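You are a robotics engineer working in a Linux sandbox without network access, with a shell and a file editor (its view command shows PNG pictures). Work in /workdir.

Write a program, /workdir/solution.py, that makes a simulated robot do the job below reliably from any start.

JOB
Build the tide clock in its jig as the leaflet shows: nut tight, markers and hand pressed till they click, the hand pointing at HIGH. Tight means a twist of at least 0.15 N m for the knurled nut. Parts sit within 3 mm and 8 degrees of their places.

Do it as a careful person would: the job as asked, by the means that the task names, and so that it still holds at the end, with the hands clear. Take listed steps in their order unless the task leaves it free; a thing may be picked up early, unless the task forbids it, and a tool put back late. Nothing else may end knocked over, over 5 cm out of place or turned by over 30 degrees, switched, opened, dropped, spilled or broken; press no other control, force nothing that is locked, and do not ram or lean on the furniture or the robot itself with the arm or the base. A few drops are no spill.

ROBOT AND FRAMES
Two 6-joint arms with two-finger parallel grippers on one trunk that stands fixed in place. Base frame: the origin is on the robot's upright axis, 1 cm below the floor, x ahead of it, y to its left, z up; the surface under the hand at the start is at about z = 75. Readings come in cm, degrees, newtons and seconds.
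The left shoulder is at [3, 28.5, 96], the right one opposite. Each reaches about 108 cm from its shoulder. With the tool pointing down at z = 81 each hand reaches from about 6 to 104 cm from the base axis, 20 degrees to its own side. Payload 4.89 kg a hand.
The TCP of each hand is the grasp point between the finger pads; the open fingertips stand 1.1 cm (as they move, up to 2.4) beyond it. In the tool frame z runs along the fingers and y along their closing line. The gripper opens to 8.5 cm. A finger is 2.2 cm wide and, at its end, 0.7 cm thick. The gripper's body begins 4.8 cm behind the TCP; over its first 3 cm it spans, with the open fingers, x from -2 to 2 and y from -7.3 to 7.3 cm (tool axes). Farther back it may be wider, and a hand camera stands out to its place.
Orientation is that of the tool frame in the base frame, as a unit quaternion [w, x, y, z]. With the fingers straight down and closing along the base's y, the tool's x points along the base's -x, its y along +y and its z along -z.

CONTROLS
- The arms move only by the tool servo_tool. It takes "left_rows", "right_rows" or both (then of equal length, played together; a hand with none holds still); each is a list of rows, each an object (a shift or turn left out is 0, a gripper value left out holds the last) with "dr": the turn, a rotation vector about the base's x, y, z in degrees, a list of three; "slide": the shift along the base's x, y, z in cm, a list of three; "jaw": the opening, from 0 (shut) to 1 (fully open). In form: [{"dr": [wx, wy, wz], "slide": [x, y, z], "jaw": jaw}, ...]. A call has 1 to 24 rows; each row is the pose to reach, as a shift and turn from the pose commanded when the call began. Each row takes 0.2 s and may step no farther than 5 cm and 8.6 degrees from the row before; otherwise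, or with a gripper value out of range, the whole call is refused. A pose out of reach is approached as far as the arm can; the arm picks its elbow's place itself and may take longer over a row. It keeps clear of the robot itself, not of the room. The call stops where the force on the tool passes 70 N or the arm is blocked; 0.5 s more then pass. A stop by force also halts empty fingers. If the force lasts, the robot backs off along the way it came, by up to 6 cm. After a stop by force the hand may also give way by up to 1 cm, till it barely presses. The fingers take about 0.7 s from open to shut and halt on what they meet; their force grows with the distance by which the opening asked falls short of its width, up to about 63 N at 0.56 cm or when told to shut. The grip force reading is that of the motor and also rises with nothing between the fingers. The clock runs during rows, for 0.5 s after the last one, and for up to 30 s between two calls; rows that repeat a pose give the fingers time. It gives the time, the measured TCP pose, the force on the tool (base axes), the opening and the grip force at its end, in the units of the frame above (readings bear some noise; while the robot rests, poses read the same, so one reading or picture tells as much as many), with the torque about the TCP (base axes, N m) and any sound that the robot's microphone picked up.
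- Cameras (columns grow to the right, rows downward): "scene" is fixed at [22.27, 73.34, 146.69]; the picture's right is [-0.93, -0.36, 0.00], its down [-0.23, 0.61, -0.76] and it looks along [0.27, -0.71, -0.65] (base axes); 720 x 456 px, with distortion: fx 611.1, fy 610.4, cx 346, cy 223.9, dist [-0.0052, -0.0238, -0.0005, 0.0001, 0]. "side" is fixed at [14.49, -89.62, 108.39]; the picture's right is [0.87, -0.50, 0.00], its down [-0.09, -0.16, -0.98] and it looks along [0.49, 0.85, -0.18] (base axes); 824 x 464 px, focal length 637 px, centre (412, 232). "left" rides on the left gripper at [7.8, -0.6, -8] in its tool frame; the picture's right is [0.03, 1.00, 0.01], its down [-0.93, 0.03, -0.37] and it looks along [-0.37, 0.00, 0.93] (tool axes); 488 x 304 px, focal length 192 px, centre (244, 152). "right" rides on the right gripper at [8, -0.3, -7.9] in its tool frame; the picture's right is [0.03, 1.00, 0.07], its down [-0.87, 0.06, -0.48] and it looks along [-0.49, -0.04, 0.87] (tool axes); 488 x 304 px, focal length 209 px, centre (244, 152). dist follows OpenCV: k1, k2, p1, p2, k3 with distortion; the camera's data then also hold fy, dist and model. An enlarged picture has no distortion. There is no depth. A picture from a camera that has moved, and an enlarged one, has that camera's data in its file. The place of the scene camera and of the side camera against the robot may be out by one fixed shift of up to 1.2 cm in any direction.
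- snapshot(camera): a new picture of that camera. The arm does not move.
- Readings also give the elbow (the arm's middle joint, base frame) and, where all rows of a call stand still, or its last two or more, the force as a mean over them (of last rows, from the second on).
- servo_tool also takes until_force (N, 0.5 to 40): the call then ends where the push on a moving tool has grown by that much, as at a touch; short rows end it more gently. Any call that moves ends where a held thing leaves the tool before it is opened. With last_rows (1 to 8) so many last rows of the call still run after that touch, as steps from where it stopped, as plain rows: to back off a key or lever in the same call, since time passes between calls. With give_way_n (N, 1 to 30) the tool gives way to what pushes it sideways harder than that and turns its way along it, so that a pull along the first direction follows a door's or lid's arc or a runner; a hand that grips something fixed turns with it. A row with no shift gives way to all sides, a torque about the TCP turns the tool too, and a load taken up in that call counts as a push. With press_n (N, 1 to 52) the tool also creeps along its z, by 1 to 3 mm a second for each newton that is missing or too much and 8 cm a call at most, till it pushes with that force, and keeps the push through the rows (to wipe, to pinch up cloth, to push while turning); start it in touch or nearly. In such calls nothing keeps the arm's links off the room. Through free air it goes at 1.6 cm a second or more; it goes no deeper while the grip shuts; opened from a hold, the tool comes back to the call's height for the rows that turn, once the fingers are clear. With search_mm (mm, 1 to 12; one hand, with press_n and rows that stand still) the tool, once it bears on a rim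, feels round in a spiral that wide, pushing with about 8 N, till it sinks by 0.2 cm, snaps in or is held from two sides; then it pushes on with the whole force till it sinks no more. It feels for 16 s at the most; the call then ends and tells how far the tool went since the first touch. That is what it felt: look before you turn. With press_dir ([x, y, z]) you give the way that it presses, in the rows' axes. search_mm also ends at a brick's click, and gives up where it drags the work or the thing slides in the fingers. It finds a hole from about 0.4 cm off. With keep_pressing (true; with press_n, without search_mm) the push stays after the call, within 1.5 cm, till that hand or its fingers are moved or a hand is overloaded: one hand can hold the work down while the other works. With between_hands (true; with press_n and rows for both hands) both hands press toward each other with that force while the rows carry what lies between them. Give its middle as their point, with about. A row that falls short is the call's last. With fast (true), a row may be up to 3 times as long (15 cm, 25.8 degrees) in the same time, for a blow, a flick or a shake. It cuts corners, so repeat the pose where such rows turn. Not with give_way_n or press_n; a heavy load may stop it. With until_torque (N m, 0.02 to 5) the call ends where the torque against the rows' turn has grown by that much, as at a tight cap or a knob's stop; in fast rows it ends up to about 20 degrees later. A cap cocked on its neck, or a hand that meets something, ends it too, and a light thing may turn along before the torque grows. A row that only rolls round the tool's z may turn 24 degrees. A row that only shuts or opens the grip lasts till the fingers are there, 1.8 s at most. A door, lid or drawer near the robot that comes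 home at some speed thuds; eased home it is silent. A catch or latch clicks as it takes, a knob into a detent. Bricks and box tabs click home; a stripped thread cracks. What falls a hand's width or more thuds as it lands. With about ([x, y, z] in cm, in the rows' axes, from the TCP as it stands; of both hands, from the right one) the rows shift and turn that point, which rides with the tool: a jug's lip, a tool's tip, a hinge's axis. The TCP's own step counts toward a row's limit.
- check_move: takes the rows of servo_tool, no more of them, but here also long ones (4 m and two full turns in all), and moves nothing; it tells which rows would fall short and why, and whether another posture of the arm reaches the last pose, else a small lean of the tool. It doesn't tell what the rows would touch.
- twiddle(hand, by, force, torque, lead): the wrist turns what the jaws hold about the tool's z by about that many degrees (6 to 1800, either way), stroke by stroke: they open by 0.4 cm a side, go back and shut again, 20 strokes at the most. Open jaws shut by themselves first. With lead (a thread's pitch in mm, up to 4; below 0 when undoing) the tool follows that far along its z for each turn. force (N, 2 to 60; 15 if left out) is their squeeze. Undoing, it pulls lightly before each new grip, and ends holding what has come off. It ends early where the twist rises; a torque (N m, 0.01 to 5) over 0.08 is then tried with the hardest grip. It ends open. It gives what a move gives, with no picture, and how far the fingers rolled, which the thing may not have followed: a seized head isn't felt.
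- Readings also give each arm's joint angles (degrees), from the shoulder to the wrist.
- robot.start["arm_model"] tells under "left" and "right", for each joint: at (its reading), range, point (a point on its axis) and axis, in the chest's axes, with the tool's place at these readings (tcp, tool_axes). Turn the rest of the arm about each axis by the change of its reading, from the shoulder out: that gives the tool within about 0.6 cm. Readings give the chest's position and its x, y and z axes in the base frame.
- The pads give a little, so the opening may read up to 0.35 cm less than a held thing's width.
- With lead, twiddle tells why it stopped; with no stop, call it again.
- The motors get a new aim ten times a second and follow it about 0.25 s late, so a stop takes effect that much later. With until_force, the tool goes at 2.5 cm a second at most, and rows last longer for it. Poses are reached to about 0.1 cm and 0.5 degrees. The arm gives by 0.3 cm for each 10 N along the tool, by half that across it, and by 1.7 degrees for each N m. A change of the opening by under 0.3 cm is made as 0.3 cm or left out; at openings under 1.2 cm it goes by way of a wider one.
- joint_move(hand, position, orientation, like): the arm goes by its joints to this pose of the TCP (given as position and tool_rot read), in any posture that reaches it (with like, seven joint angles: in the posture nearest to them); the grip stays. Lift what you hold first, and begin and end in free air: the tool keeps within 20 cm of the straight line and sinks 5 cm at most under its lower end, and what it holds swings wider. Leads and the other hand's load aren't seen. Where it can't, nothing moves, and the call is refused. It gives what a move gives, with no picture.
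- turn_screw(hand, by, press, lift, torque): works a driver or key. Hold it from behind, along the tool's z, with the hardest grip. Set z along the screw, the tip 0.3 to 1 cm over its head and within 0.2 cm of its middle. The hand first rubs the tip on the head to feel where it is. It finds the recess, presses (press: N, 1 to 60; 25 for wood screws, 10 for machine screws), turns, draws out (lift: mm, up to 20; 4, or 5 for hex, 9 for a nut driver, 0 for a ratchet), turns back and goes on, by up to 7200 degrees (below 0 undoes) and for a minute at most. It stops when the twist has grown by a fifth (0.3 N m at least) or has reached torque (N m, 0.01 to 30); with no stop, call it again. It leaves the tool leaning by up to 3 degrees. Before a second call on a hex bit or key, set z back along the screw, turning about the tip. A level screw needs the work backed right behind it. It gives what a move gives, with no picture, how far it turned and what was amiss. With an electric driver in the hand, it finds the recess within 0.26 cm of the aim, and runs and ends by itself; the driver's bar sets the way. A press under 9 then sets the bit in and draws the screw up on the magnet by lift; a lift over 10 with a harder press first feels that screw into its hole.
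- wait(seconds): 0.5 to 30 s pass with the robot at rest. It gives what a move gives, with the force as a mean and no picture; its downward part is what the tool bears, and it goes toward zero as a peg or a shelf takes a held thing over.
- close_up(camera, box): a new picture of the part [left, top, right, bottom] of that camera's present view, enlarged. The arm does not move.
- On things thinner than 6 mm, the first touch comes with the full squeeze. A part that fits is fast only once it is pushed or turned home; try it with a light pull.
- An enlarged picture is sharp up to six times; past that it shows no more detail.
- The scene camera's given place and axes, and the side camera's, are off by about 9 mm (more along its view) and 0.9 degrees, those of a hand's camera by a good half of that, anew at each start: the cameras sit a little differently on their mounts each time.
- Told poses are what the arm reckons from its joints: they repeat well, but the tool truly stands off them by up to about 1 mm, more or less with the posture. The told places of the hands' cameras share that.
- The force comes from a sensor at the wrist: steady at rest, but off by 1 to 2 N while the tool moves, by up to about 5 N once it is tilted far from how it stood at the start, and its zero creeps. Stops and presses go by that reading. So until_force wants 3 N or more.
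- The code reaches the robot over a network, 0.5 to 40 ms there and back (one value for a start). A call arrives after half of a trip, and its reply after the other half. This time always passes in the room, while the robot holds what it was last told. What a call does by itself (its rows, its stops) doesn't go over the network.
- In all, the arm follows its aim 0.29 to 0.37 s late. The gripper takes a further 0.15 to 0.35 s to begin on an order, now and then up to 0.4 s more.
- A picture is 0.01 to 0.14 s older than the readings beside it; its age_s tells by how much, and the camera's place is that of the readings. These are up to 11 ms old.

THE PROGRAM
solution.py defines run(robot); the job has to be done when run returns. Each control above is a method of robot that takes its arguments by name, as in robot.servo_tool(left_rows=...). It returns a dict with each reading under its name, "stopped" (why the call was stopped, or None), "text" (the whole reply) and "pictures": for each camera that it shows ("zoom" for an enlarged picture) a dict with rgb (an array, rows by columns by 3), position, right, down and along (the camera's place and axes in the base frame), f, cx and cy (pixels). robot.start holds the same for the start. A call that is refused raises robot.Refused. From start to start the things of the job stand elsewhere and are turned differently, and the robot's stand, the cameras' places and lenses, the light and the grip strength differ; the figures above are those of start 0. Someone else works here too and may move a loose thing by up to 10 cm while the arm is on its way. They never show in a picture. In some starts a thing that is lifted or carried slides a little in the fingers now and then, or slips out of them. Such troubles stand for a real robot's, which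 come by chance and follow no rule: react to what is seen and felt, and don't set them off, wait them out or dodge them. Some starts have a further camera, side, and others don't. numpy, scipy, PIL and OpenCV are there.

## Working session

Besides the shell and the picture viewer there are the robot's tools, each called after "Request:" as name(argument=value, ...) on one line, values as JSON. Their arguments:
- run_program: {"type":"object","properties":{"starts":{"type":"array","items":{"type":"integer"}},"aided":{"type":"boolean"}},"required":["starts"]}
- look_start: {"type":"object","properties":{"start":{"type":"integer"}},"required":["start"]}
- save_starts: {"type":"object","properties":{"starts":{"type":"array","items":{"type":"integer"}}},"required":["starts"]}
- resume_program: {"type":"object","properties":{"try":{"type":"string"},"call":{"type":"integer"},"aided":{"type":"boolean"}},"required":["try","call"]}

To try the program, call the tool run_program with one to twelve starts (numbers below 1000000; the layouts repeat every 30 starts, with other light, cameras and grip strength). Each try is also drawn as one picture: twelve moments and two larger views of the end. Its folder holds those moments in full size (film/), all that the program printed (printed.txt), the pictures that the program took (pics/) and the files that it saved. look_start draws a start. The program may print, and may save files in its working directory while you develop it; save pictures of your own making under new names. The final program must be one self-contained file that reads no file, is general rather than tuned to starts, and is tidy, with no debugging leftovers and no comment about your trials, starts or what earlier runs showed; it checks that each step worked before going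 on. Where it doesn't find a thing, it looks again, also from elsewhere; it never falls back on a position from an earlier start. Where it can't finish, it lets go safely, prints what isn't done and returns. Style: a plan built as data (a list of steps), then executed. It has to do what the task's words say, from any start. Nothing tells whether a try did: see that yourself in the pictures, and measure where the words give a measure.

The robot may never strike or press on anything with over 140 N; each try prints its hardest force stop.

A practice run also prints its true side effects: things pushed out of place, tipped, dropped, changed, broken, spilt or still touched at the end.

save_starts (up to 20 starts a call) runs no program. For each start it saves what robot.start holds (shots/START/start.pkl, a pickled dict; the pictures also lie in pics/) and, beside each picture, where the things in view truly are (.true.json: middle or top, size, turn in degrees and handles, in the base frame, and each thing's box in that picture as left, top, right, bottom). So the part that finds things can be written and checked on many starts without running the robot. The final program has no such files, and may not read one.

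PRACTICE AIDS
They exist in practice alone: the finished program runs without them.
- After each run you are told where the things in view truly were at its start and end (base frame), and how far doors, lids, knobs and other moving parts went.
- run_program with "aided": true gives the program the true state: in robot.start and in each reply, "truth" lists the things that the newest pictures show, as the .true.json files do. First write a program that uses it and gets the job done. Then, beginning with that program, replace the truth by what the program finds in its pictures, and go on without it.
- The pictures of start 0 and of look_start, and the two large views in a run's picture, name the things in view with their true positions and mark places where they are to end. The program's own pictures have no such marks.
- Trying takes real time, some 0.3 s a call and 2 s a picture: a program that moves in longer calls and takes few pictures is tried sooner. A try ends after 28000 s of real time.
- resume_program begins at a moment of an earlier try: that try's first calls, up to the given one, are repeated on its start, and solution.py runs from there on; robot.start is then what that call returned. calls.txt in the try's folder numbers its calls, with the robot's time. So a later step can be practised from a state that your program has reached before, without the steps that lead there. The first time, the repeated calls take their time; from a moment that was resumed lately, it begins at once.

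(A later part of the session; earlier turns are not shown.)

View /workdir/v/m.png

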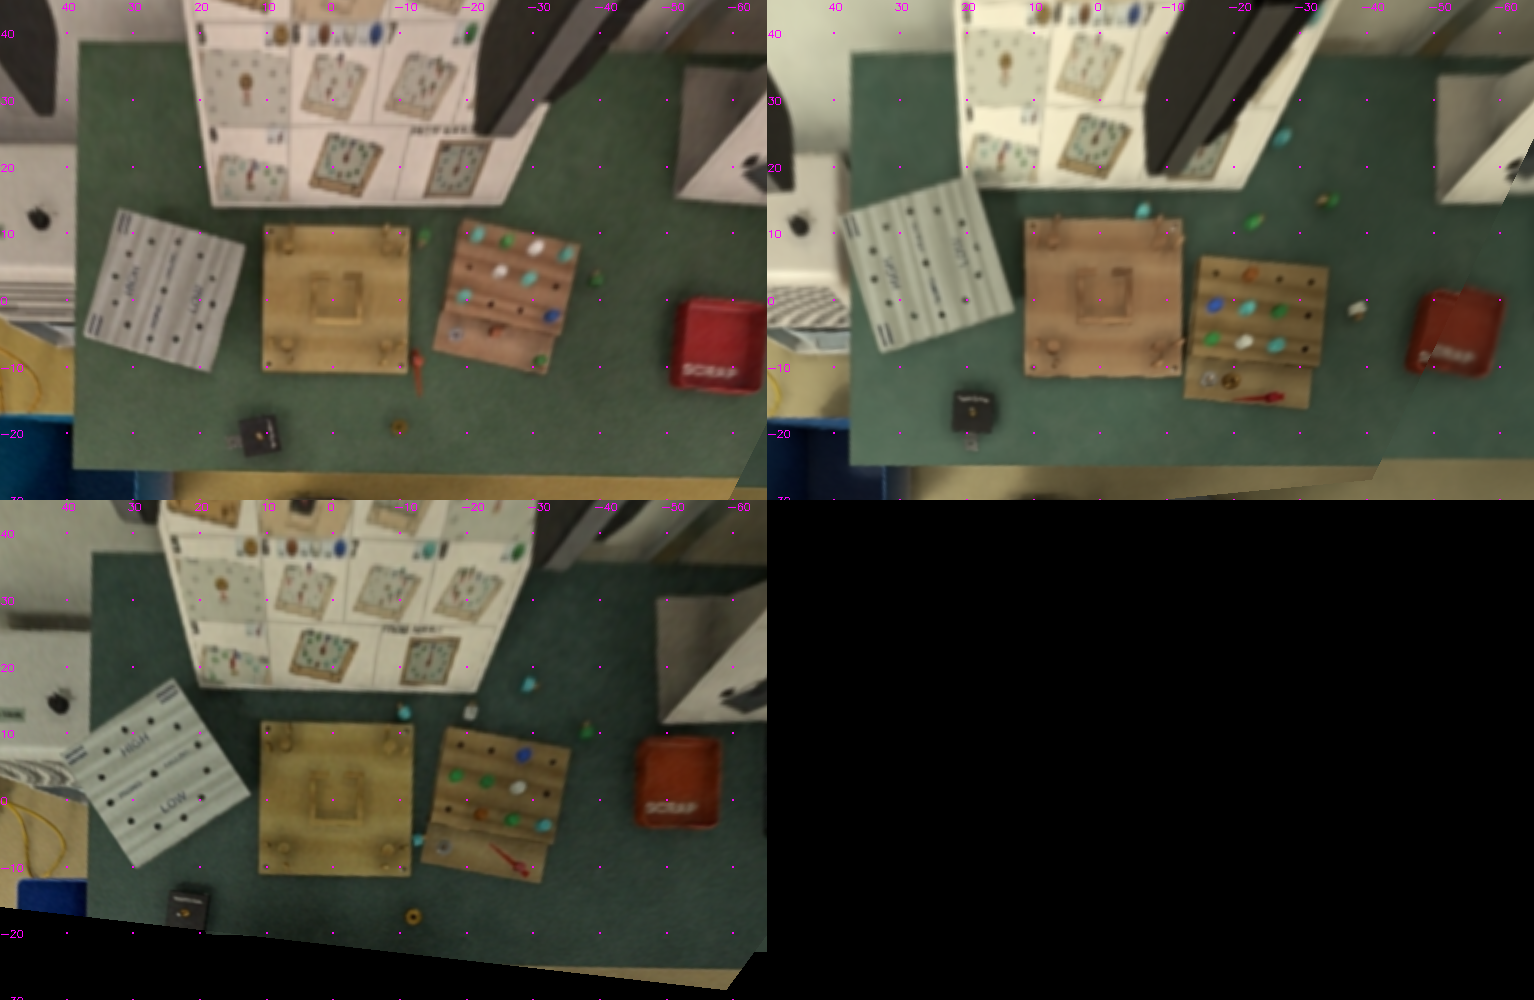

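```bash
cd /workdir && ls && ls src dev runs && wc -l src/*.py
```

```text
dev
pics
runs
shots
solution.py
src
start0
v
dev:
base0.py
core.py
e1.py
e2.py
e3.py
e4.py
e5.py
g1.py
g2.py
g3.py
g4.py
g5.py
g6.py
m.py
m004.pkl
mont.py
t1.py
trace.py
truths.py
util.py

runs:
003_start0
004_start0
005_start0
005_start1
005_start2
006_start0
007_start0
008_start0
008_start1

src:
00_head.py
10_geom.py
15_shapes.py
20_view.py
30_find.py
40_arm.py
   16 src/00_head.py
  106 src/10_geom.py
   45 src/15_shapes.py
  215 src/20_view.py
  143 src/30_find.py
  164 src/40_arm.py
  689 total
```

```bash
cd /workdir && cat src/00_head.py src/10_geom.py src/15_shapes.py src/20_view.py
```

```text
"""Builds the tide clock in its jig, as the leaflet on the bench shows."""

import itertools

import cv2
import numpy as np
from numpy.linalg import norm
from scipy import ndimage
from scipy.optimize import least_squares
from scipy.spatial.transform import Rotation


class Setback(Exception):
    """A step did not work out; it may be tried again."""


# ---------------------------------------------------------------- geometry

X, Y, Z = np.eye(3)
DOWN = np.diag([-1.0, 1.0, -1.0])


def unit(v):
    v = np.asarray(v, float)
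    return v / np.maximum(np.linalg.norm(v, axis=-1, keepdims=True), 1e-12)


def turn(vector):
    """The rotation matrix of a rotation vector in degrees."""
    return cv2.Rodrigues(np.radians(np.asarray(vector, float)))[0]


def turn_between(a, b):
    """The rotation vector, in degrees, that takes orientation a to b."""
    return Rotation.from_matrix(b @ a.T).as_rotvec(degrees=True)


def swing(a, b):
    """The least rotation that takes direction a to direction b."""
    axis = np.cross(a, b)
    if norm(axis) < 1e-9:
        axis = np.cross(a, [0.6, 0.8, 0.01])
    return turn(unit(axis) * angle_between(a, b))


def angle_between(a, b):
    return np.degrees(np.arctan2(norm(np.cross(a, b)), np.dot(a, b)))


def heading(v):
    return np.degrees(np.arctan2(v[1], v[0]))


def wrap(angle):
    return (angle + 180.0) % 360.0 - 180.0


def tool(yaw=0.0, pitch=0.0):
    """Fingers down; a positive pitch raises the camera's side of the hand."""
    return turn(Z * yaw) @ turn(Y * pitch) @ DOWN


def ring(radius, z=0.0, n=36, centre=(0.0, 0.0)):
    a = np.arange(n) * 2 * np.pi / n
    return np.c_[centre[0] + radius * np.cos(a), centre[1] + radius * np.sin(a), np.full(n, z)]


def lathe(*profile):
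    return np.vstack([ring(r, z, 48) for r, z in profile])


def box(xs, ys, zs):
    return np.array(list(itertools.product(xs, ys, zs)), float)


class Pose:
    """Place, orientation and size factor of a thing."""

    def __init__(self, p, R=None, s=1.0):
        self.p = np.array(p, float)
        self.R = np.eye(3) if R is None else np.array(R, float)
        self.s = float(s)

    def world(self, local):
        return self.p + self.s * np.asarray(local, float) @ self.R.T

    def local(self, world):
        return (np.asarray(world, float) - self.p) @ self.R / self.s

    def nudged(self, d):
        """Shifted by d[:3], turned by d[3:6] and grown by the share d[6]."""
        return Pose(self.p + d[:3], turn(d[3:6]) @ self.R, self.s * (1 + d[6]))

    def shifted(self, d):
        return Pose(self.p + d, self.R, self.s)

    def carrying(self, held):
        """The pose of a thing that has the pose `held` in this frame."""
        return Pose(self.p + self.R @ held.p, self.R @ held.R, held.s)

    def holding(self, thing):
        """The pose of a thing in this frame."""
        return Pose(self.R.T @ (thing.p - self.p), self.R.T @ thing.R, thing.s)

    def holder(self, held):
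        """The frame in which this pose reads as `held`."""
        R = self.R @ held.R.T
        return Pose(self.p - R @ held.p, R)

    @property
    def axis(self):
        return self.R[:, 2]

    @property
    def yaw(self):
        return heading(self.R[:, 0])

    @property
    def tilt(self):
        return angle_between(self.axis, Z)


# ---------------------------------------------------------------- the kit's shapes
# In cm at size factor 1. The x axis points to HIGH, the z axis up.

DIAL_HALF, DIAL_THICK, DIAL_RING, HOLE = 9.0, 1.2, 6.9, 0.445      # from the middle of its face
HOURS = ring(DIAL_RING, 0.0, 12) * [1, -1, 1]                       # clockwise from HIGH
DIAL_HOLES = np.vstack([HOURS, np.zeros(3)])
DIAL_BODY = box((-DIAL_HALF, DIAL_HALF), (-DIAL_HALF, DIAL_HALF), (-DIAL_THICK, 0))

JIG_HALF, JIG_THICK = 10.84, 1.15                                   # from the middle of its board's top
POCKET_INNER, POCKET_OUTER, POCKET_HEIGHT, POCKET_GAP = 2.9, 3.79, 0.57, 1.1
JIG_BOARD = box((-JIG_HALF, JIG_HALF), (-JIG_HALF, JIG_HALF), (-JIG_THICK, 0))
JIG_SCREWS = box((-9.81, 9.81), (-9.81, 9.81), (0,))
JIG_POSTS = box((-7.2, 7.2), (-7.2, 7.2), (0,))
JIG_PINS = np.vstack([box((-9.5, 9.5), (-6.83, 6.83), (0,)), box((-6.83, 6.83), (-9.5, 9.5), (0,))])
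PIN_HEIGHT = 2.88

RACK_DEEP, RACK_WIDE, RACK_THICK = 6.8, 8.8, 1.6                    # from the middle of its block's top
TRAY_END, TRAY_TOP = -12.5, -1.2
RACK_HOLES = box((-4.6, 0, 4.6), (-6.6, -2.2, 2.2, 6.6), (0,))
WASHER_POST = np.array([-10.0, 6.2, -0.2])

CASE_HALF, CASE_HEIGHT, THREAD_TOP, SPINDLE_TOP = 2.8, 1.6, 3.9, 4.87  # from the middle of its foot
CASE = box((-CASE_HALF, CASE_HALF), (-CASE_HALF, CASE_HALF), (0, CASE_HEIGHT))
HANGER = box((CASE_HALF, 5.2), (-0.9, 0.9), (0.2, 0.35))
THREAD = lathe((0.4, CASE_HEIGHT), (0.4, THREAD_TOP - 0.17), (0.28, THREAD_TOP))
SPINDLE = lathe((0.2, THREAD_TOP), (0.2, SPINDLE_TOP - 0.06), (0.14, SPINDLE_TOP))

WASHER_RADIUS, WASHER_THICK = 1.01, 0.18
WASHER = lathe((WASHER_RADIUS, 0), (WASHER_RADIUS, WASHER_THICK))
NUT_RADIUS, NUT_THICK = 1.07, 0.88
NUT = lathe((NUT_RADIUS - 0.05, 0), (NUT_RADIUS, 0.07), (NUT_RADIUS, NUT_THICK - 0.07), (NUT_RADIUS - 0.05, NUT_THICK))

HEAD_RADIUS, HEAD_HEIGHT, STEM_RADIUS, STEM_LENGTH = 0.85, 1.4, 0.4, 0.95  # from under its head
HEAD = lathe((HEAD_RADIUS, 0), (HEAD_RADIUS, 0.87), (0.7, 1.24), (0.31, HEAD_HEIGHT))
STEM = lathe((STEM_RADIUS, 0), (STEM_RADIUS, 0.09 - STEM_LENGTH), (0.31, -STEM_LENGTH))

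HUB_RADIUS, HUB_HEIGHT = 0.7, 1.37                                  # from the middle of its hub's foot
HUB = lathe((HUB_RADIUS, 0), (HUB_RADIUS, 1.12), (0.41, 1.3), (0.05, HUB_HEIGHT))
POINTER = np.vstack([box((0.5,), (-0.38, 0.38), (0, 0.2)), box((5.3,), (-0.12, 0.12), (0, 0.2))])
TAIL = np.vstack([box((-0.5,), (-0.34, 0.34), (0, 0.2)), box((-1.8,), (-0.48, 0.48), (0, 0.2))])

BODIES = {"movement": [CASE, HANGER, THREAD, SPINDLE], "dial": [DIAL_BODY], "washer": [WASHER],
          "nut": [NUT], "marker": [HEAD, STEM], "hand": [HUB, POINTER, TAIL]}


# ---------------------------------------------------------------- pictures


class View:
    """A picture with its camera; `mount` corrects the camera's told place and axes."""

    def __init__(self, picture, mount=None):
        self.rgb = np.asarray(picture["rgb"], np.float32)
        self.told = Pose(picture["position"], Rotation.from_matrix(
            np.array([picture["right"], picture["down"], picture["along"]]).T).as_matrix())
        self.f = float(picture["f"])
        self.centre = np.array([picture["cx"], picture["cy"]], float) - 0.5
        self.size = np.array(self.rgb.shape[1::-1])
        self.mount = np.zeros(6) if mount is None else mount
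        self.hidden = np.zeros(self.rgb.shape[:2], np.uint8)
        self.smooth = cv2.GaussianBlur(self.rgb, (0, 0), 0.8)

    @property
    def camera(self):
        return self.told.carrying(Pose(self.mount[:3], turn(self.mount[3:])))

    def project(self, points):
        c = self.camera.local(points)
        return self.centre + self.f * c[..., :2] / np.maximum(c[..., 2:], 0.5)

    def rays(self, uv):
        d = (np.asarray(uv, float) - self.centre) / self.f
        return unit(np.concatenate([d, np.ones_like(d[..., :1])], -1) @ self.camera.R.T)

    def on_plane(self, uv, point, normal=Z):
        eye, rays = self.camera.p, self.rays(uv)
        return eye + rays * (np.dot(point - eye, normal) / (rays @ normal))[..., None]

    def pixels_per_cm(self, point):
        return self.f / max(self.camera.local(point)[2], 1.0)

    def hide(self, points, margin=2):
        """Marks what the convex body with these corners covers."""
        hull = cv2.convexHull(np.clip(self.project(points), -2e4, 2e4).round().astype(np.int32))
        cv2.fillConvexPoly(self.hidden, hull, 1)
        cv2.polylines(self.hidden, [hull], True, 1, 2 * margin + 1)

    def shows(self, uv):
        inside = ((uv > 1) & (uv < self.size - 2)).all(-1)
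        ij = np.clip(np.nan_to_num(uv), 0, self.size - 1).round().astype(int)
        return inside & (self.hidden[ij[..., 1], ij[..., 0]] == 0)

    def sample(self, uv, image=None):
        image = self.smooth if image is None else image
        grid = np.asarray(uv, np.float32).reshape(-1, uv.shape[-2], 2)
        out = cv2.remap(image, grid, None, cv2.INTER_LINEAR, borderMode=cv2.BORDER_REPLICATE)
        return out.reshape(uv.shape[:-1] + image.shape[2:])

    def flat(self, frame, xs, ys):
        """The picture laid onto the x-y plane of a frame (rows along x), and where it is valid."""
        grid = np.stack(np.broadcast_arrays(xs[:, None], ys[None, :], 0.0), -1)
        uv = self.project(frame.world(grid))
        return self.sample(uv), self.shows(uv)

    def edges(self, uv, normals, reach, image=None):
        """The distance along each normal to the strongest colour edge, and its strength.

        With a one-channel image, only a fall of its value along the normal counts.
        """
        steps = np.arange(-reach - 2, reach + 2.1, 0.5)
        line = uv[:, None] + steps[None, :, None] * normals[:, None]
        along = (normals[:, ::-1] * [1, -1])[:, None]
        values = sum(self.sample(line + k * along, image) for k in (-1.5, 0, 1.5)) / 3
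        fall = contrast(values[:, :-4] - values[:, 4:])
        steps = steps[2:-2]
        best = (fall * np.exp(-0.4 * (steps / reach) ** 2))[:, 1:-1].argmax(1) + 1
        rows = np.arange(len(uv))
        before, peak, after = (fall[rows, best + k] for k in (-1, 0, 1))
        shift = np.clip(0.25 * (after - before) / np.maximum(2 * peak - before - after, 1e-6), -0.5, 0.5)
        offset = steps[best] + shift
        found = self.shows(uv + offset[:, None] * normals) & (np.abs(offset) <= reach)
        return offset, np.maximum(peak, 0) * found


def path_edge(view, pose, corners, spacing=5.0, closed=True):
    """Points along a line of a thing, with the picture's normals.

    For a loop that runs anticlockwise as the camera sees it, they point outward.
    """
    a = np.asarray(corners, float)
    b = np.roll(a, -1, 0)
    if not closed:
        a, b = a[:-1], b[:-1]
    run = view.project(pose.world(b)) - view.project(pose.world(a))
    length = np.r_[0, np.cumsum(norm(run, axis=1))]
    count = int(np.clip(length[-1] / spacing, 12 if closed else 3, 240))
    at = (np.arange(count) + 0.5) * length[-1] / count
    k = np.clip(np.searchsorted(length, at) - 1, 0, len(a) - 1)
    share = ((at - length[k]) / np.maximum(length[k + 1] - length[k], 1e-9))[:, None]
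    return a[k] + share * (b[k] - a[k]), unit(run[k][:, ::-1] * [-1, 1])


def hull_of(view, pose, body):
    """The corners of a convex body that make up its outline in the picture."""
    uv = view.project(pose.world(body)).astype(np.float32)
    return body[cv2.convexHull(uv, clockwise=True, returnPoints=False)[:, 0]]


def depth_in(view, pose, body, uv):
    """How many pixels inside the outline of a convex body these pixels lie."""
    a = view.project(pose.world(hull_of(view, pose, body)))
    normals = unit((np.roll(a, -1, 0) - a)[:, ::-1] * [-1, 1])
    return ((a * normals).sum(1) - uv @ normals.T).min(-1)


def silhouette(view, pose, bodies, spacing=4.0):
    """The outer outline of several convex bodies, as a list of edges."""
    edges = []
    for body in bodies:
        local, normals = path_edge(view, pose, hull_of(view, pose, body), spacing)
        uv = view.project(pose.world(local))
        keep = np.ones(len(uv), bool)
        for other in bodies:
            if other is not body:
                keep &= depth_in(view, pose, other, uv) < -1.5
        edges.append((local[keep], normals[keep]))
    return edges


def settle(residual, spread, start=None, rounds=4):
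    """Robust least squares; `spread` is each unknown's prior deviation (0: fixed)."""
    spread = np.asarray(spread, float)
    free = np.flatnonzero(spread)
    x = np.zeros(len(spread)) if start is None else start.copy()
    for _ in range(rounds):
        r = residual(x)
        J = np.stack([(residual(x + 1e-4 * np.eye(len(x))[i]) - r) * 1e4 for i in free], 1)
        w = 1 / (1 + r ** 2) ** 1.5
        prior = 1 / spread[free] ** 2
        x[free] -= np.linalg.solve(J.T @ (J * w[:, None]) + np.diag(prior), J.T @ (w * r) + prior * x[free])
    return x


def fit(views, pose, outline, spread, reaches=(8, 4, 2, 2), feature=None, least=4.0):
    """Draws a thing's outline onto the edges in the pictures.

    `spread` bounds the seven changes of Pose.nudged. Returns the pose and the
    share of the visible outline that lies on an edge.
    """
    images = [feature(v) if feature else None for v in views]
    x, share = np.zeros(7), 0.0
    for reach in reaches:
        now, matches, total = pose.nudged(x), [], 0
        for view, image in zip(views, images):
            local, normals = (np.vstack(part) for part in zip(*outline(view, now)))
            uv = view.project(now.world(local))
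            seen = view.shows(uv)
            if not seen.any():
                continue
            local, normals, uv = local[seen], normals[seen], uv[seen]
            offset, strength = view.edges(uv, normals, reach, image)
            ok = strength > least
            total += len(ok)
            matches.append((view, local[ok], normals[ok], (uv + offset[:, None] * normals)[ok]))
        if sum(len(m[1]) for m in matches) < 8:
            return now, 0.0

        def misses(d, matches=matches):
            moved = pose.nudged(d)
            return np.concatenate([((v.project(moved.world(local)) - to) * n).sum(1) for v, local, n, to in matches])

        tolerance = max(1.0, reach / 2)
        x = settle(lambda d: misses(d) / tolerance, spread, x, 3)
        share = (np.abs(misses(x)) < 1.2).sum() / total
    return pose.nudged(x), share


def snap(view, pose, outline, reach, feature=None):
    """Slides a thing level, by up to `reach` cm, to where its outline meets the most edges."""
    local, normals = (np.vstack(part) for part in zip(*outline(view, pose)))
    uv = view.project(pose.world(local))
    keep = np.flatnonzero(view.shows(uv))
    if len(keep) < 8:
        return pose, 0.0
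    keep = keep[::1 + len(keep) // 160]
    image = feature(view) if feature else view.smooth
    best, pixels = np.zeros(2), reach * view.pixels_per_cm(pose.p)
    stride = max(1.0, pixels / 20)
    for span, step in ((pixels, stride), (stride, 0.75)):
        steps = np.arange(-(span // step), span // step + 1) * step
        shifts = best + box(steps, steps, (0,))[:, :2]
        at, across = uv[keep] + shifts[:, None], normals[keep] * max(1.0, 0.7 * step)
        score = np.sqrt(np.clip(contrast(view.sample(at - across, image) - view.sample(at + across, image)),
                                0, 60)).mean(1)
        best = shifts[score.argmax()]
    return Pose(view.on_plane(view.project(pose.p) + best, pose.p), pose.R, pose.s), score.max()


def contrast(fall):
    """The strength of colour differences; one-channel differences keep their sign."""
    if fall.ndim < 3:
        return fall
    grey = fall.mean(-1, keepdims=True)
    return np.sqrt(grey[..., 0] ** 2 + 3 * ((fall - grey) ** 2).sum(-1))


def darkness(view):
    return -view.smooth.mean(-1)


def tint(rgb):
    """The logarithms of red and of blue over green."""
    logs = np.log(np.asarray(rgb, np.float32) + 4.0)
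    return logs[..., [0, 2]] - logs[..., [1]]


def square(half, z=0.0):
    return np.array([[-half, -half, z], [half, -half, z], [half, half, z], [-half, half, z]])
```

```bash
cd /workdir && cat src/30_find.py src/40_arm.py
```

```text
# ---------------------------------------------------------------- finding the large things

BENCH_X, BENCH_Y = (15.0, 108.0), (-66.0, 66.0)


def dial_outline(view, pose, holes=DIAL_HOLES):
    return [path_edge(view, pose, ring(HOLE, 0.0, 24, hole), 3.0) for hole in holes]


def jig_outline(view, pose):
    edges = silhouette(view, pose, [JIG_BOARD], 5.0)
    edges += [path_edge(view, pose, ring(0.385, 0.0, 24, screw), 3.0) for screw in JIG_SCREWS]
    for half in (POCKET_INNER, POCKET_OUTER):
        wall = np.vstack([[half, POCKET_GAP, POCKET_HEIGHT], np.roll(square(half, POCKET_HEIGHT), 2, 0),
                          [half, -POCKET_GAP, POCKET_HEIGHT]])
        edges.append(path_edge(view, pose, wall, 5.0, closed=False))
    return edges


def rack_outline(view, pose):
    block = square(1.0) * [RACK_DEEP, RACK_WIDE, 0]
    tray = [[x, y, TRAY_TOP] for x, y in ((-RACK_DEEP - 1, RACK_WIDE), (TRAY_END, RACK_WIDE),
                                          (TRAY_END, -RACK_WIDE), (-RACK_DEEP - 1, -RACK_WIDE))]
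    return [path_edge(view, pose, block), path_edge(view, pose, tray, closed=False)]


def dark_spots(view, z):
    """The places of round dark spots of a hole's size on a level at this height."""
    xs, ys = np.arange(*BENCH_X, 0.12), np.arange(*BENCH_Y, 0.12)
    image, valid = view.flat(Pose(Z * z), xs, ys)
    grey = image.mean(-1)
    around = cv2.morphologyEx(grey, cv2.MORPH_CLOSE, cv2.getStructuringElement(cv2.MORPH_ELLIPSE, (15, 15)))
    _, _, stats, centres = cv2.connectedComponentsWithStats(((grey < 0.68 * around) & valid).astype(np.uint8))
    wide, high, area = stats[:, 2], stats[:, 3], stats[:, 4]
    ok = (area > 10) & (area < 100) & (area > 0.55 * wide * high) & (np.abs(np.log(wide / high)) < 0.6)
    return np.c_[xs[0] + 0.12 * centres[ok, 1], ys[0] + 0.12 * centres[ok, 0], np.full(ok.sum(), z)]


def spot_dial(views, z):
    """The dial's rough pose from its ring of holes, but for its turn by whole hours."""
    spots = np.vstack([dark_spots(view, z) for view in views])
    flat = spots[:, 0] + 1j * spots[:, 1]
    hours = np.exp(1j * np.arange(12) * np.pi / 6)
    most, found = 6.5, None
    for centre in flat:
        near = flat[np.abs(np.abs(flat - centre) / DIAL_RING - 1) < 0.2] - centre
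        for arm in near:
            score = np.exp(-(np.abs(arm * hours[:, None] - near).min(1) / 0.5) ** 2).sum()
            if score > most:
                most = score
                found = Pose([centre.real, centre.imag, z], turn(Z * np.angle(arm, True)), abs(arm) / DIAL_RING)
    return found


def seen_colours(views, points):
    """The colour of each point, relative to the points' median brightness in the same picture."""
    total, count = np.zeros((len(points), 3)), np.zeros(len(points))
    for view in views:
        uv = view.project(points)
        shown = view.shows(uv)
        if shown.sum() > 0.1 * len(points):
            colours = view.sample(uv)[shown]
            total[shown] += colours / np.median(colours)
            count[shown] += 1
    return np.where(count[:, None] > 0, total / np.maximum(count, 1)[:, None], np.nan)


def orient_dial(views, dial):
    """Turns the dial by whole hours till its corners and the bars printed beside HIGH agree."""
    across = np.r_[np.linspace(5.9, 8.0, 8), -np.linspace(5.9, 8.0, 8)]
    bars, blank = box((7.2, 8.1), across, (0,)), box((6.3, -6.3, -7.2, -8.1), across, (0,))
    trials = [Pose(dial.p, dial.R @ turn(Z * 30 * k), dial.s) for k in range(12)]
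    points = np.vstack([trial.world(np.vstack([bars, blank])) for trial in trials] + [dial.world(ring(2.5, 0, 1500))])
    red = seen_colours(views, points)[:-1500, 0].reshape(12, -1)
    dark = np.nan_to_num(np.clip(np.abs(np.log(red + 1e-3)) / 0.4, 0, 1), nan=0.5)
    scores = dark[:, :len(bars)].mean(1) - 2 * dark[:, len(bars):].mean(1)
    return trials[scores.argmax()], scores.max()


def best_rectangles(inside, outside, cell, halves, yaws, count=3):
    """The best (score, row, column, yaw) of rectangles that hold `inside` and are ringed by `outside`."""
    n = int((np.hypot(*halves) + 2.5) / cell)
    grid = np.stack(np.mgrid[-n:n + 1, -n:n + 1], -1) * cell
    scores = []
    for yaw in yaws:
        beyond = (np.abs(grid @ turn(Z * yaw)[:2, :2]) - halves).max(-1)
        core = (beyond < 0) * (1.0 + 3.0 * (beyond > -1.5))
        rim = 1.0 * ((beyond > 0) & (beyond < 1.5))
        scores.append(sum(cv2.filter2D(image.astype(np.float32), -1, kernel / kernel.sum(),
                                       borderType=cv2.BORDER_CONSTANT)
                          for image, kernel in ((inside, core), (outside, rim))))
    top, which = np.max(scores, 0), np.argmax(scores, 0)
    found = []
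    for _ in range(count):
        i, j = np.unravel_index(top.argmax(), top.shape)
        found.append((top[i, j], i, j, yaws[which[i, j]]))
        cv2.circle(top, (int(j), int(i)), int(min(halves) / cell), -9.0, -1)
    return found


def bench_tint(image, valid):
    """The tint of the green bench top: the commonest greenish one."""
    tints = tint(image[valid])
    counts, reds, blues = np.histogram2d(tints[:, 0], tints[:, 1], 40, [[-0.9, -0.08], [-0.7, 0.15]])
    i, j = np.unravel_index(ndimage.gaussian_filter(counts, 1.5, mode="constant").argmax(), counts.shape)
    return np.array([reds[i:i + 2].mean(), blues[j:j + 2].mean()])


def spot_boards(view, z, halves):
    """Rough poses of wooden boards of this size on the bench, the likeliest first."""
    cell = 0.3
    xs, ys = np.arange(*BENCH_X, cell), np.arange(*BENCH_Y, cell)
    image, valid = view.flat(Pose(Z * z), xs, ys)
    off = tint(image) - bench_tint(image, valid)
    wood = np.clip((off[..., 0] - off[..., 1] - 0.3) / 0.15, 0, 1) * (off[..., 0] < 1.0) * valid
    green = np.clip((0.26 - norm(off, axis=-1)) / 0.1, 0, 1) * valid
    yaws = np.arange(0, 90 if halves[0] == halves[1] else 180, 3)
    return [Pose([xs[i], ys[j], z], turn(Z * yaw))
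            for score, i, j, yaw in best_rectangles(wood - green, 0.5 * (green - wood), cell, np.array(halves), yaws)
            if score > 0.6]


def solve_mount(sightings, dial):
    """Corrects a hand camera's mount, in place, from its views of the dial; returns the dial's pose.

    Each sighting is a view with the holes it shows and their pixels. Every view may
    be off by a small shift of its own, as the arm's reckoning is.
    """
    mount = sightings[0][0].mount

    def misses(x):
        mount[:] = x[:6]
        pose = dial.nudged(x[6:13])
        return np.concatenate([(view.project(pose.world(holes) + shift) - uv).ravel()
                               for (view, holes, uv), shift in zip(sightings, x[13:].reshape(-1, 3))])

    spread = np.r_[0.5, 0.5, 1.2, 0.5, 0.5, 0.5, 3, 3, 3, 0.1, 0.1, 5, 0.1, np.full(3 * len(sightings), 0.04)]
    start = np.r_[mount, np.zeros(len(spread) - 6)]
    x = least_squares(lambda x: np.r_[misses(x) / 0.4, x / spread], start, x_scale=spread).x
    misses(x)
    return dial.nudged(x[6:13]), np.abs(x[13:]).max()


# ---------------------------------------------------------------- arms

UPPER_ARM, FOREARM, WRIST_SIDE, WRIST_LINK, HAND_LENGTH = 42.5, 39.2, 13.4, 10.0, 24.2
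FULL_OPENING = 8.5


def fingertip(opening):
    """How far the fingertips stand beyond the TCP at this opening."""
    return np.sqrt(5.7 ** 2 - (opening / 2 - 0.55) ** 2) - 3.27


class Arm:
    def __init__(self, rig, side):
        self.rig, self.side = rig, side
        self.sign = 1.0 if side == "left" else -1.0
        self.shoulder = np.array([6.0, 42.0 * self.sign, 96.0])
        self.mount = np.zeros(6)
        self.aim = self.pose
        view = View(rig.robot.snapshot(camera=side)["pictures"][side])
        self.bracket, self.focal, self.frame = self.pose.holding(view.told), view.f, view.size

    @property
    def pose(self):
        w, x, y, z = self.rig.state[self.side + "_tool_rot"]
        return Pose(self.rig.state[self.side + "_position"], Rotation.from_quat([x, y, z, w]).as_matrix())

    @property
    def force(self):
        return np.array(self.rig.state[self.side + "_force"], float)

    @property
    def torque(self):
        return np.array(self.rig.state[self.side + "_ft_torque"], float)

    @property
    def opening(self):
        return float(self.rig.state[self.side + "_width"])

    @property
    def camera(self):
        """The hand camera in the tool's frame."""
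        return self.bracket.carrying(Pose(self.mount[:3], turn(self.mount[3:])))

    def wrist(self, p, axis):
        """The wrist's middle, the normal of the arm's plane and the way the wrist link points."""
        middle = p - HAND_LENGTH * axis
        out = middle - self.shoulder
        lean = np.arcsin(min(1.0, WRIST_SIDE / max(norm(out[:2]), 1e-6)))
        pan = np.arctan2(out[1], out[0]) + self.sign * lean
        normal = np.array([-np.sin(pan), np.cos(pan), 0.0])
        return middle, normal, unit(np.cross(axis, normal))

    def roll(self, pose):
        link = self.wrist(pose.p, pose.axis)[2]
        return np.degrees(np.arctan2(link @ pose.R[:, 1], -link @ pose.R[:, 0]))

    def rolled(self, p, axis, roll):
        link = self.wrist(p, axis)[2]
        return Pose(p, np.array([-link, np.cross(link, axis), axis]).T @ turn(Z * roll))

    def reaches(self, pose):
        middle, normal, link = self.wrist(pose.p, pose.axis)
        out = middle - WRIST_LINK * link - self.shoulder
        ahead = out @ np.cross(normal, Z)
        return (ahead > 4.0 and 14.0 < np.hypot(ahead, out[2]) < UPPER_ARM + FOREARM - 1.0
                and norm((middle - self.shoulder)[:2]) > WRIST_SIDE + 4.0
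                and abs(self.roll(pose)) < 170.0 and abs(normal @ pose.axis) < 0.94)

    def path(self, start, goal, stride=4.0, sweep=8.0):
        """Rows from one pose to another that keep the last joint within its range."""
        tilt = turn_between(np.eye(3), swing(start.axis, goal.axis))
        first, last = self.roll(start), self.roll(goal)
        count = max(1, int(np.ceil(norm(goal.p - start.p) / stride)))
        while True:
            poses = [self.rolled(start.p + t * (goal.p - start.p), turn(t * tilt) @ start.axis,
                                 first + t * (last - first)) for t in np.arange(1, count + 1) / count]
            widest = max(norm(turn_between(a.R, b.R)) for a, b in zip([start] + poses, poses))
            if widest <= sweep:
                return poses
            if count > 150:
                raise Setback("no smooth path for the %s arm" % self.side)
            count = int(np.ceil(count * min(widest / sweep, 12.0)))

    def go(self, *goals, stride=4.0, sweep=8.0, opening=None, **options):
        self.aim, poses = self.pose, []
        for goal in goals:
            poses += self.path(poses[-1] if poses else self.aim, goal, stride, sweep)
        return self.rig.play({self: poses + poses[-1:]}, opening, **options)

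    def go_exactly(self, goal, **options):
        self.go(goal, **options)
        if norm(self.pose.p - goal.p) > 0.025 or norm(turn_between(self.pose.R, goal.R)) > 0.2:
            self.go(goal)

    def shift(self, d, **options):
        return self.go(self.pose.shifted(d), **options)

    def set_jaws(self, opening):
        self.aim = self.pose
        return self.rig.play({self: [self.aim]}, opening)

    def picture(self, around=None, size=0.0):
        """The whole view, or a close-up that is `size` cm high at the given point."""
        robot = self.rig.robot
        if around is None:
            picture = robot.snapshot(camera=self.side)["pictures"][self.side]
        else:
            c = self.pose.carrying(self.camera).local(around)
            depth, whole = max(c[2], 3.0), self.frame
            half = whole / 2 * np.clip(self.focal * size / depth / whole[1], 1 / 6, 1)
            middle = np.clip(whole / 2 + self.focal * c[:2] / depth, half, whole - half)
            corners = [float(v) for v in np.r_[middle - half, middle + half]]
            picture = robot.close_up(camera=self.side, box=corners)["pictures"]["zoom"]
        view = View(picture, self.mount)
        hand = view.told.holder(self.bracket)
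        for part in finger_boxes(self.opening):
            view.hide(hand.world(box(*part)), int(0.03 * view.f / 12) + 1)
        return view


def finger_boxes(opening):
    """The pads, their backs and the links of both fingers, as x, y and z ranges in the tool's frame."""
    tip, half = fingertip(opening), opening / 2
    parts = [((-1.1, 1.1), (half, half + 0.7), (tip - 3.8, tip)),
             ((-0.8, 0.8), (half + 0.7, half + 1.35), (tip - 3.8, tip - 0.55)),
             ((-1.5, 1.5), (half + 0.05, half + 3.3), (tip - 5.6, tip - 3.8)),
             ((-2.0, 2.0), (0.0, min(half + 6.3, 7.4)), (-9.0, tip - 5.6))]
    return [(xs, (side * ys[0], side * ys[1]), zs) for xs, ys, zs in parts for side in (1, -1)]


class Rig:
    """The robot with its newest readings."""

    def __init__(self, robot):
        self.robot, self.state = robot, robot.start
        self.left, self.right = Arm(self, "left"), Arm(self, "right")
        self.arms = (self.left, self.right)

    def call(self, control, **arguments):
        self.state = getattr(self.robot, control)(**arguments)
        return self.state

    def play(self, paths, opening=None, **options):
        """Runs the arms through their poses; ends early at a stop."""
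        count = max(len(poses) for poses in paths.values())
        for begin in range(0, count, 24):
            rows = {}
            for arm, poses in paths.items():
                part = [poses[min(k, len(poses) - 1)] for k in range(begin, min(begin + 24, count))]
                rows[arm.side + "_rows"] = [row(arm.aim, pose, opening) for pose in part]
                arm.aim = part[-1]
            reply = self.call("servo_tool", **rows, **options)
            if reply["stopped"]:
                break
        return reply


def row(start, pose, opening=None):
    step = {"slide": (pose.p - start.p).tolist(), "dr": turn_between(start.R, pose.R).tolist()}
    if opening is not None:
        step["jaw"] = float(np.clip(opening / FULL_OPENING, 0, 1))
    return step
```

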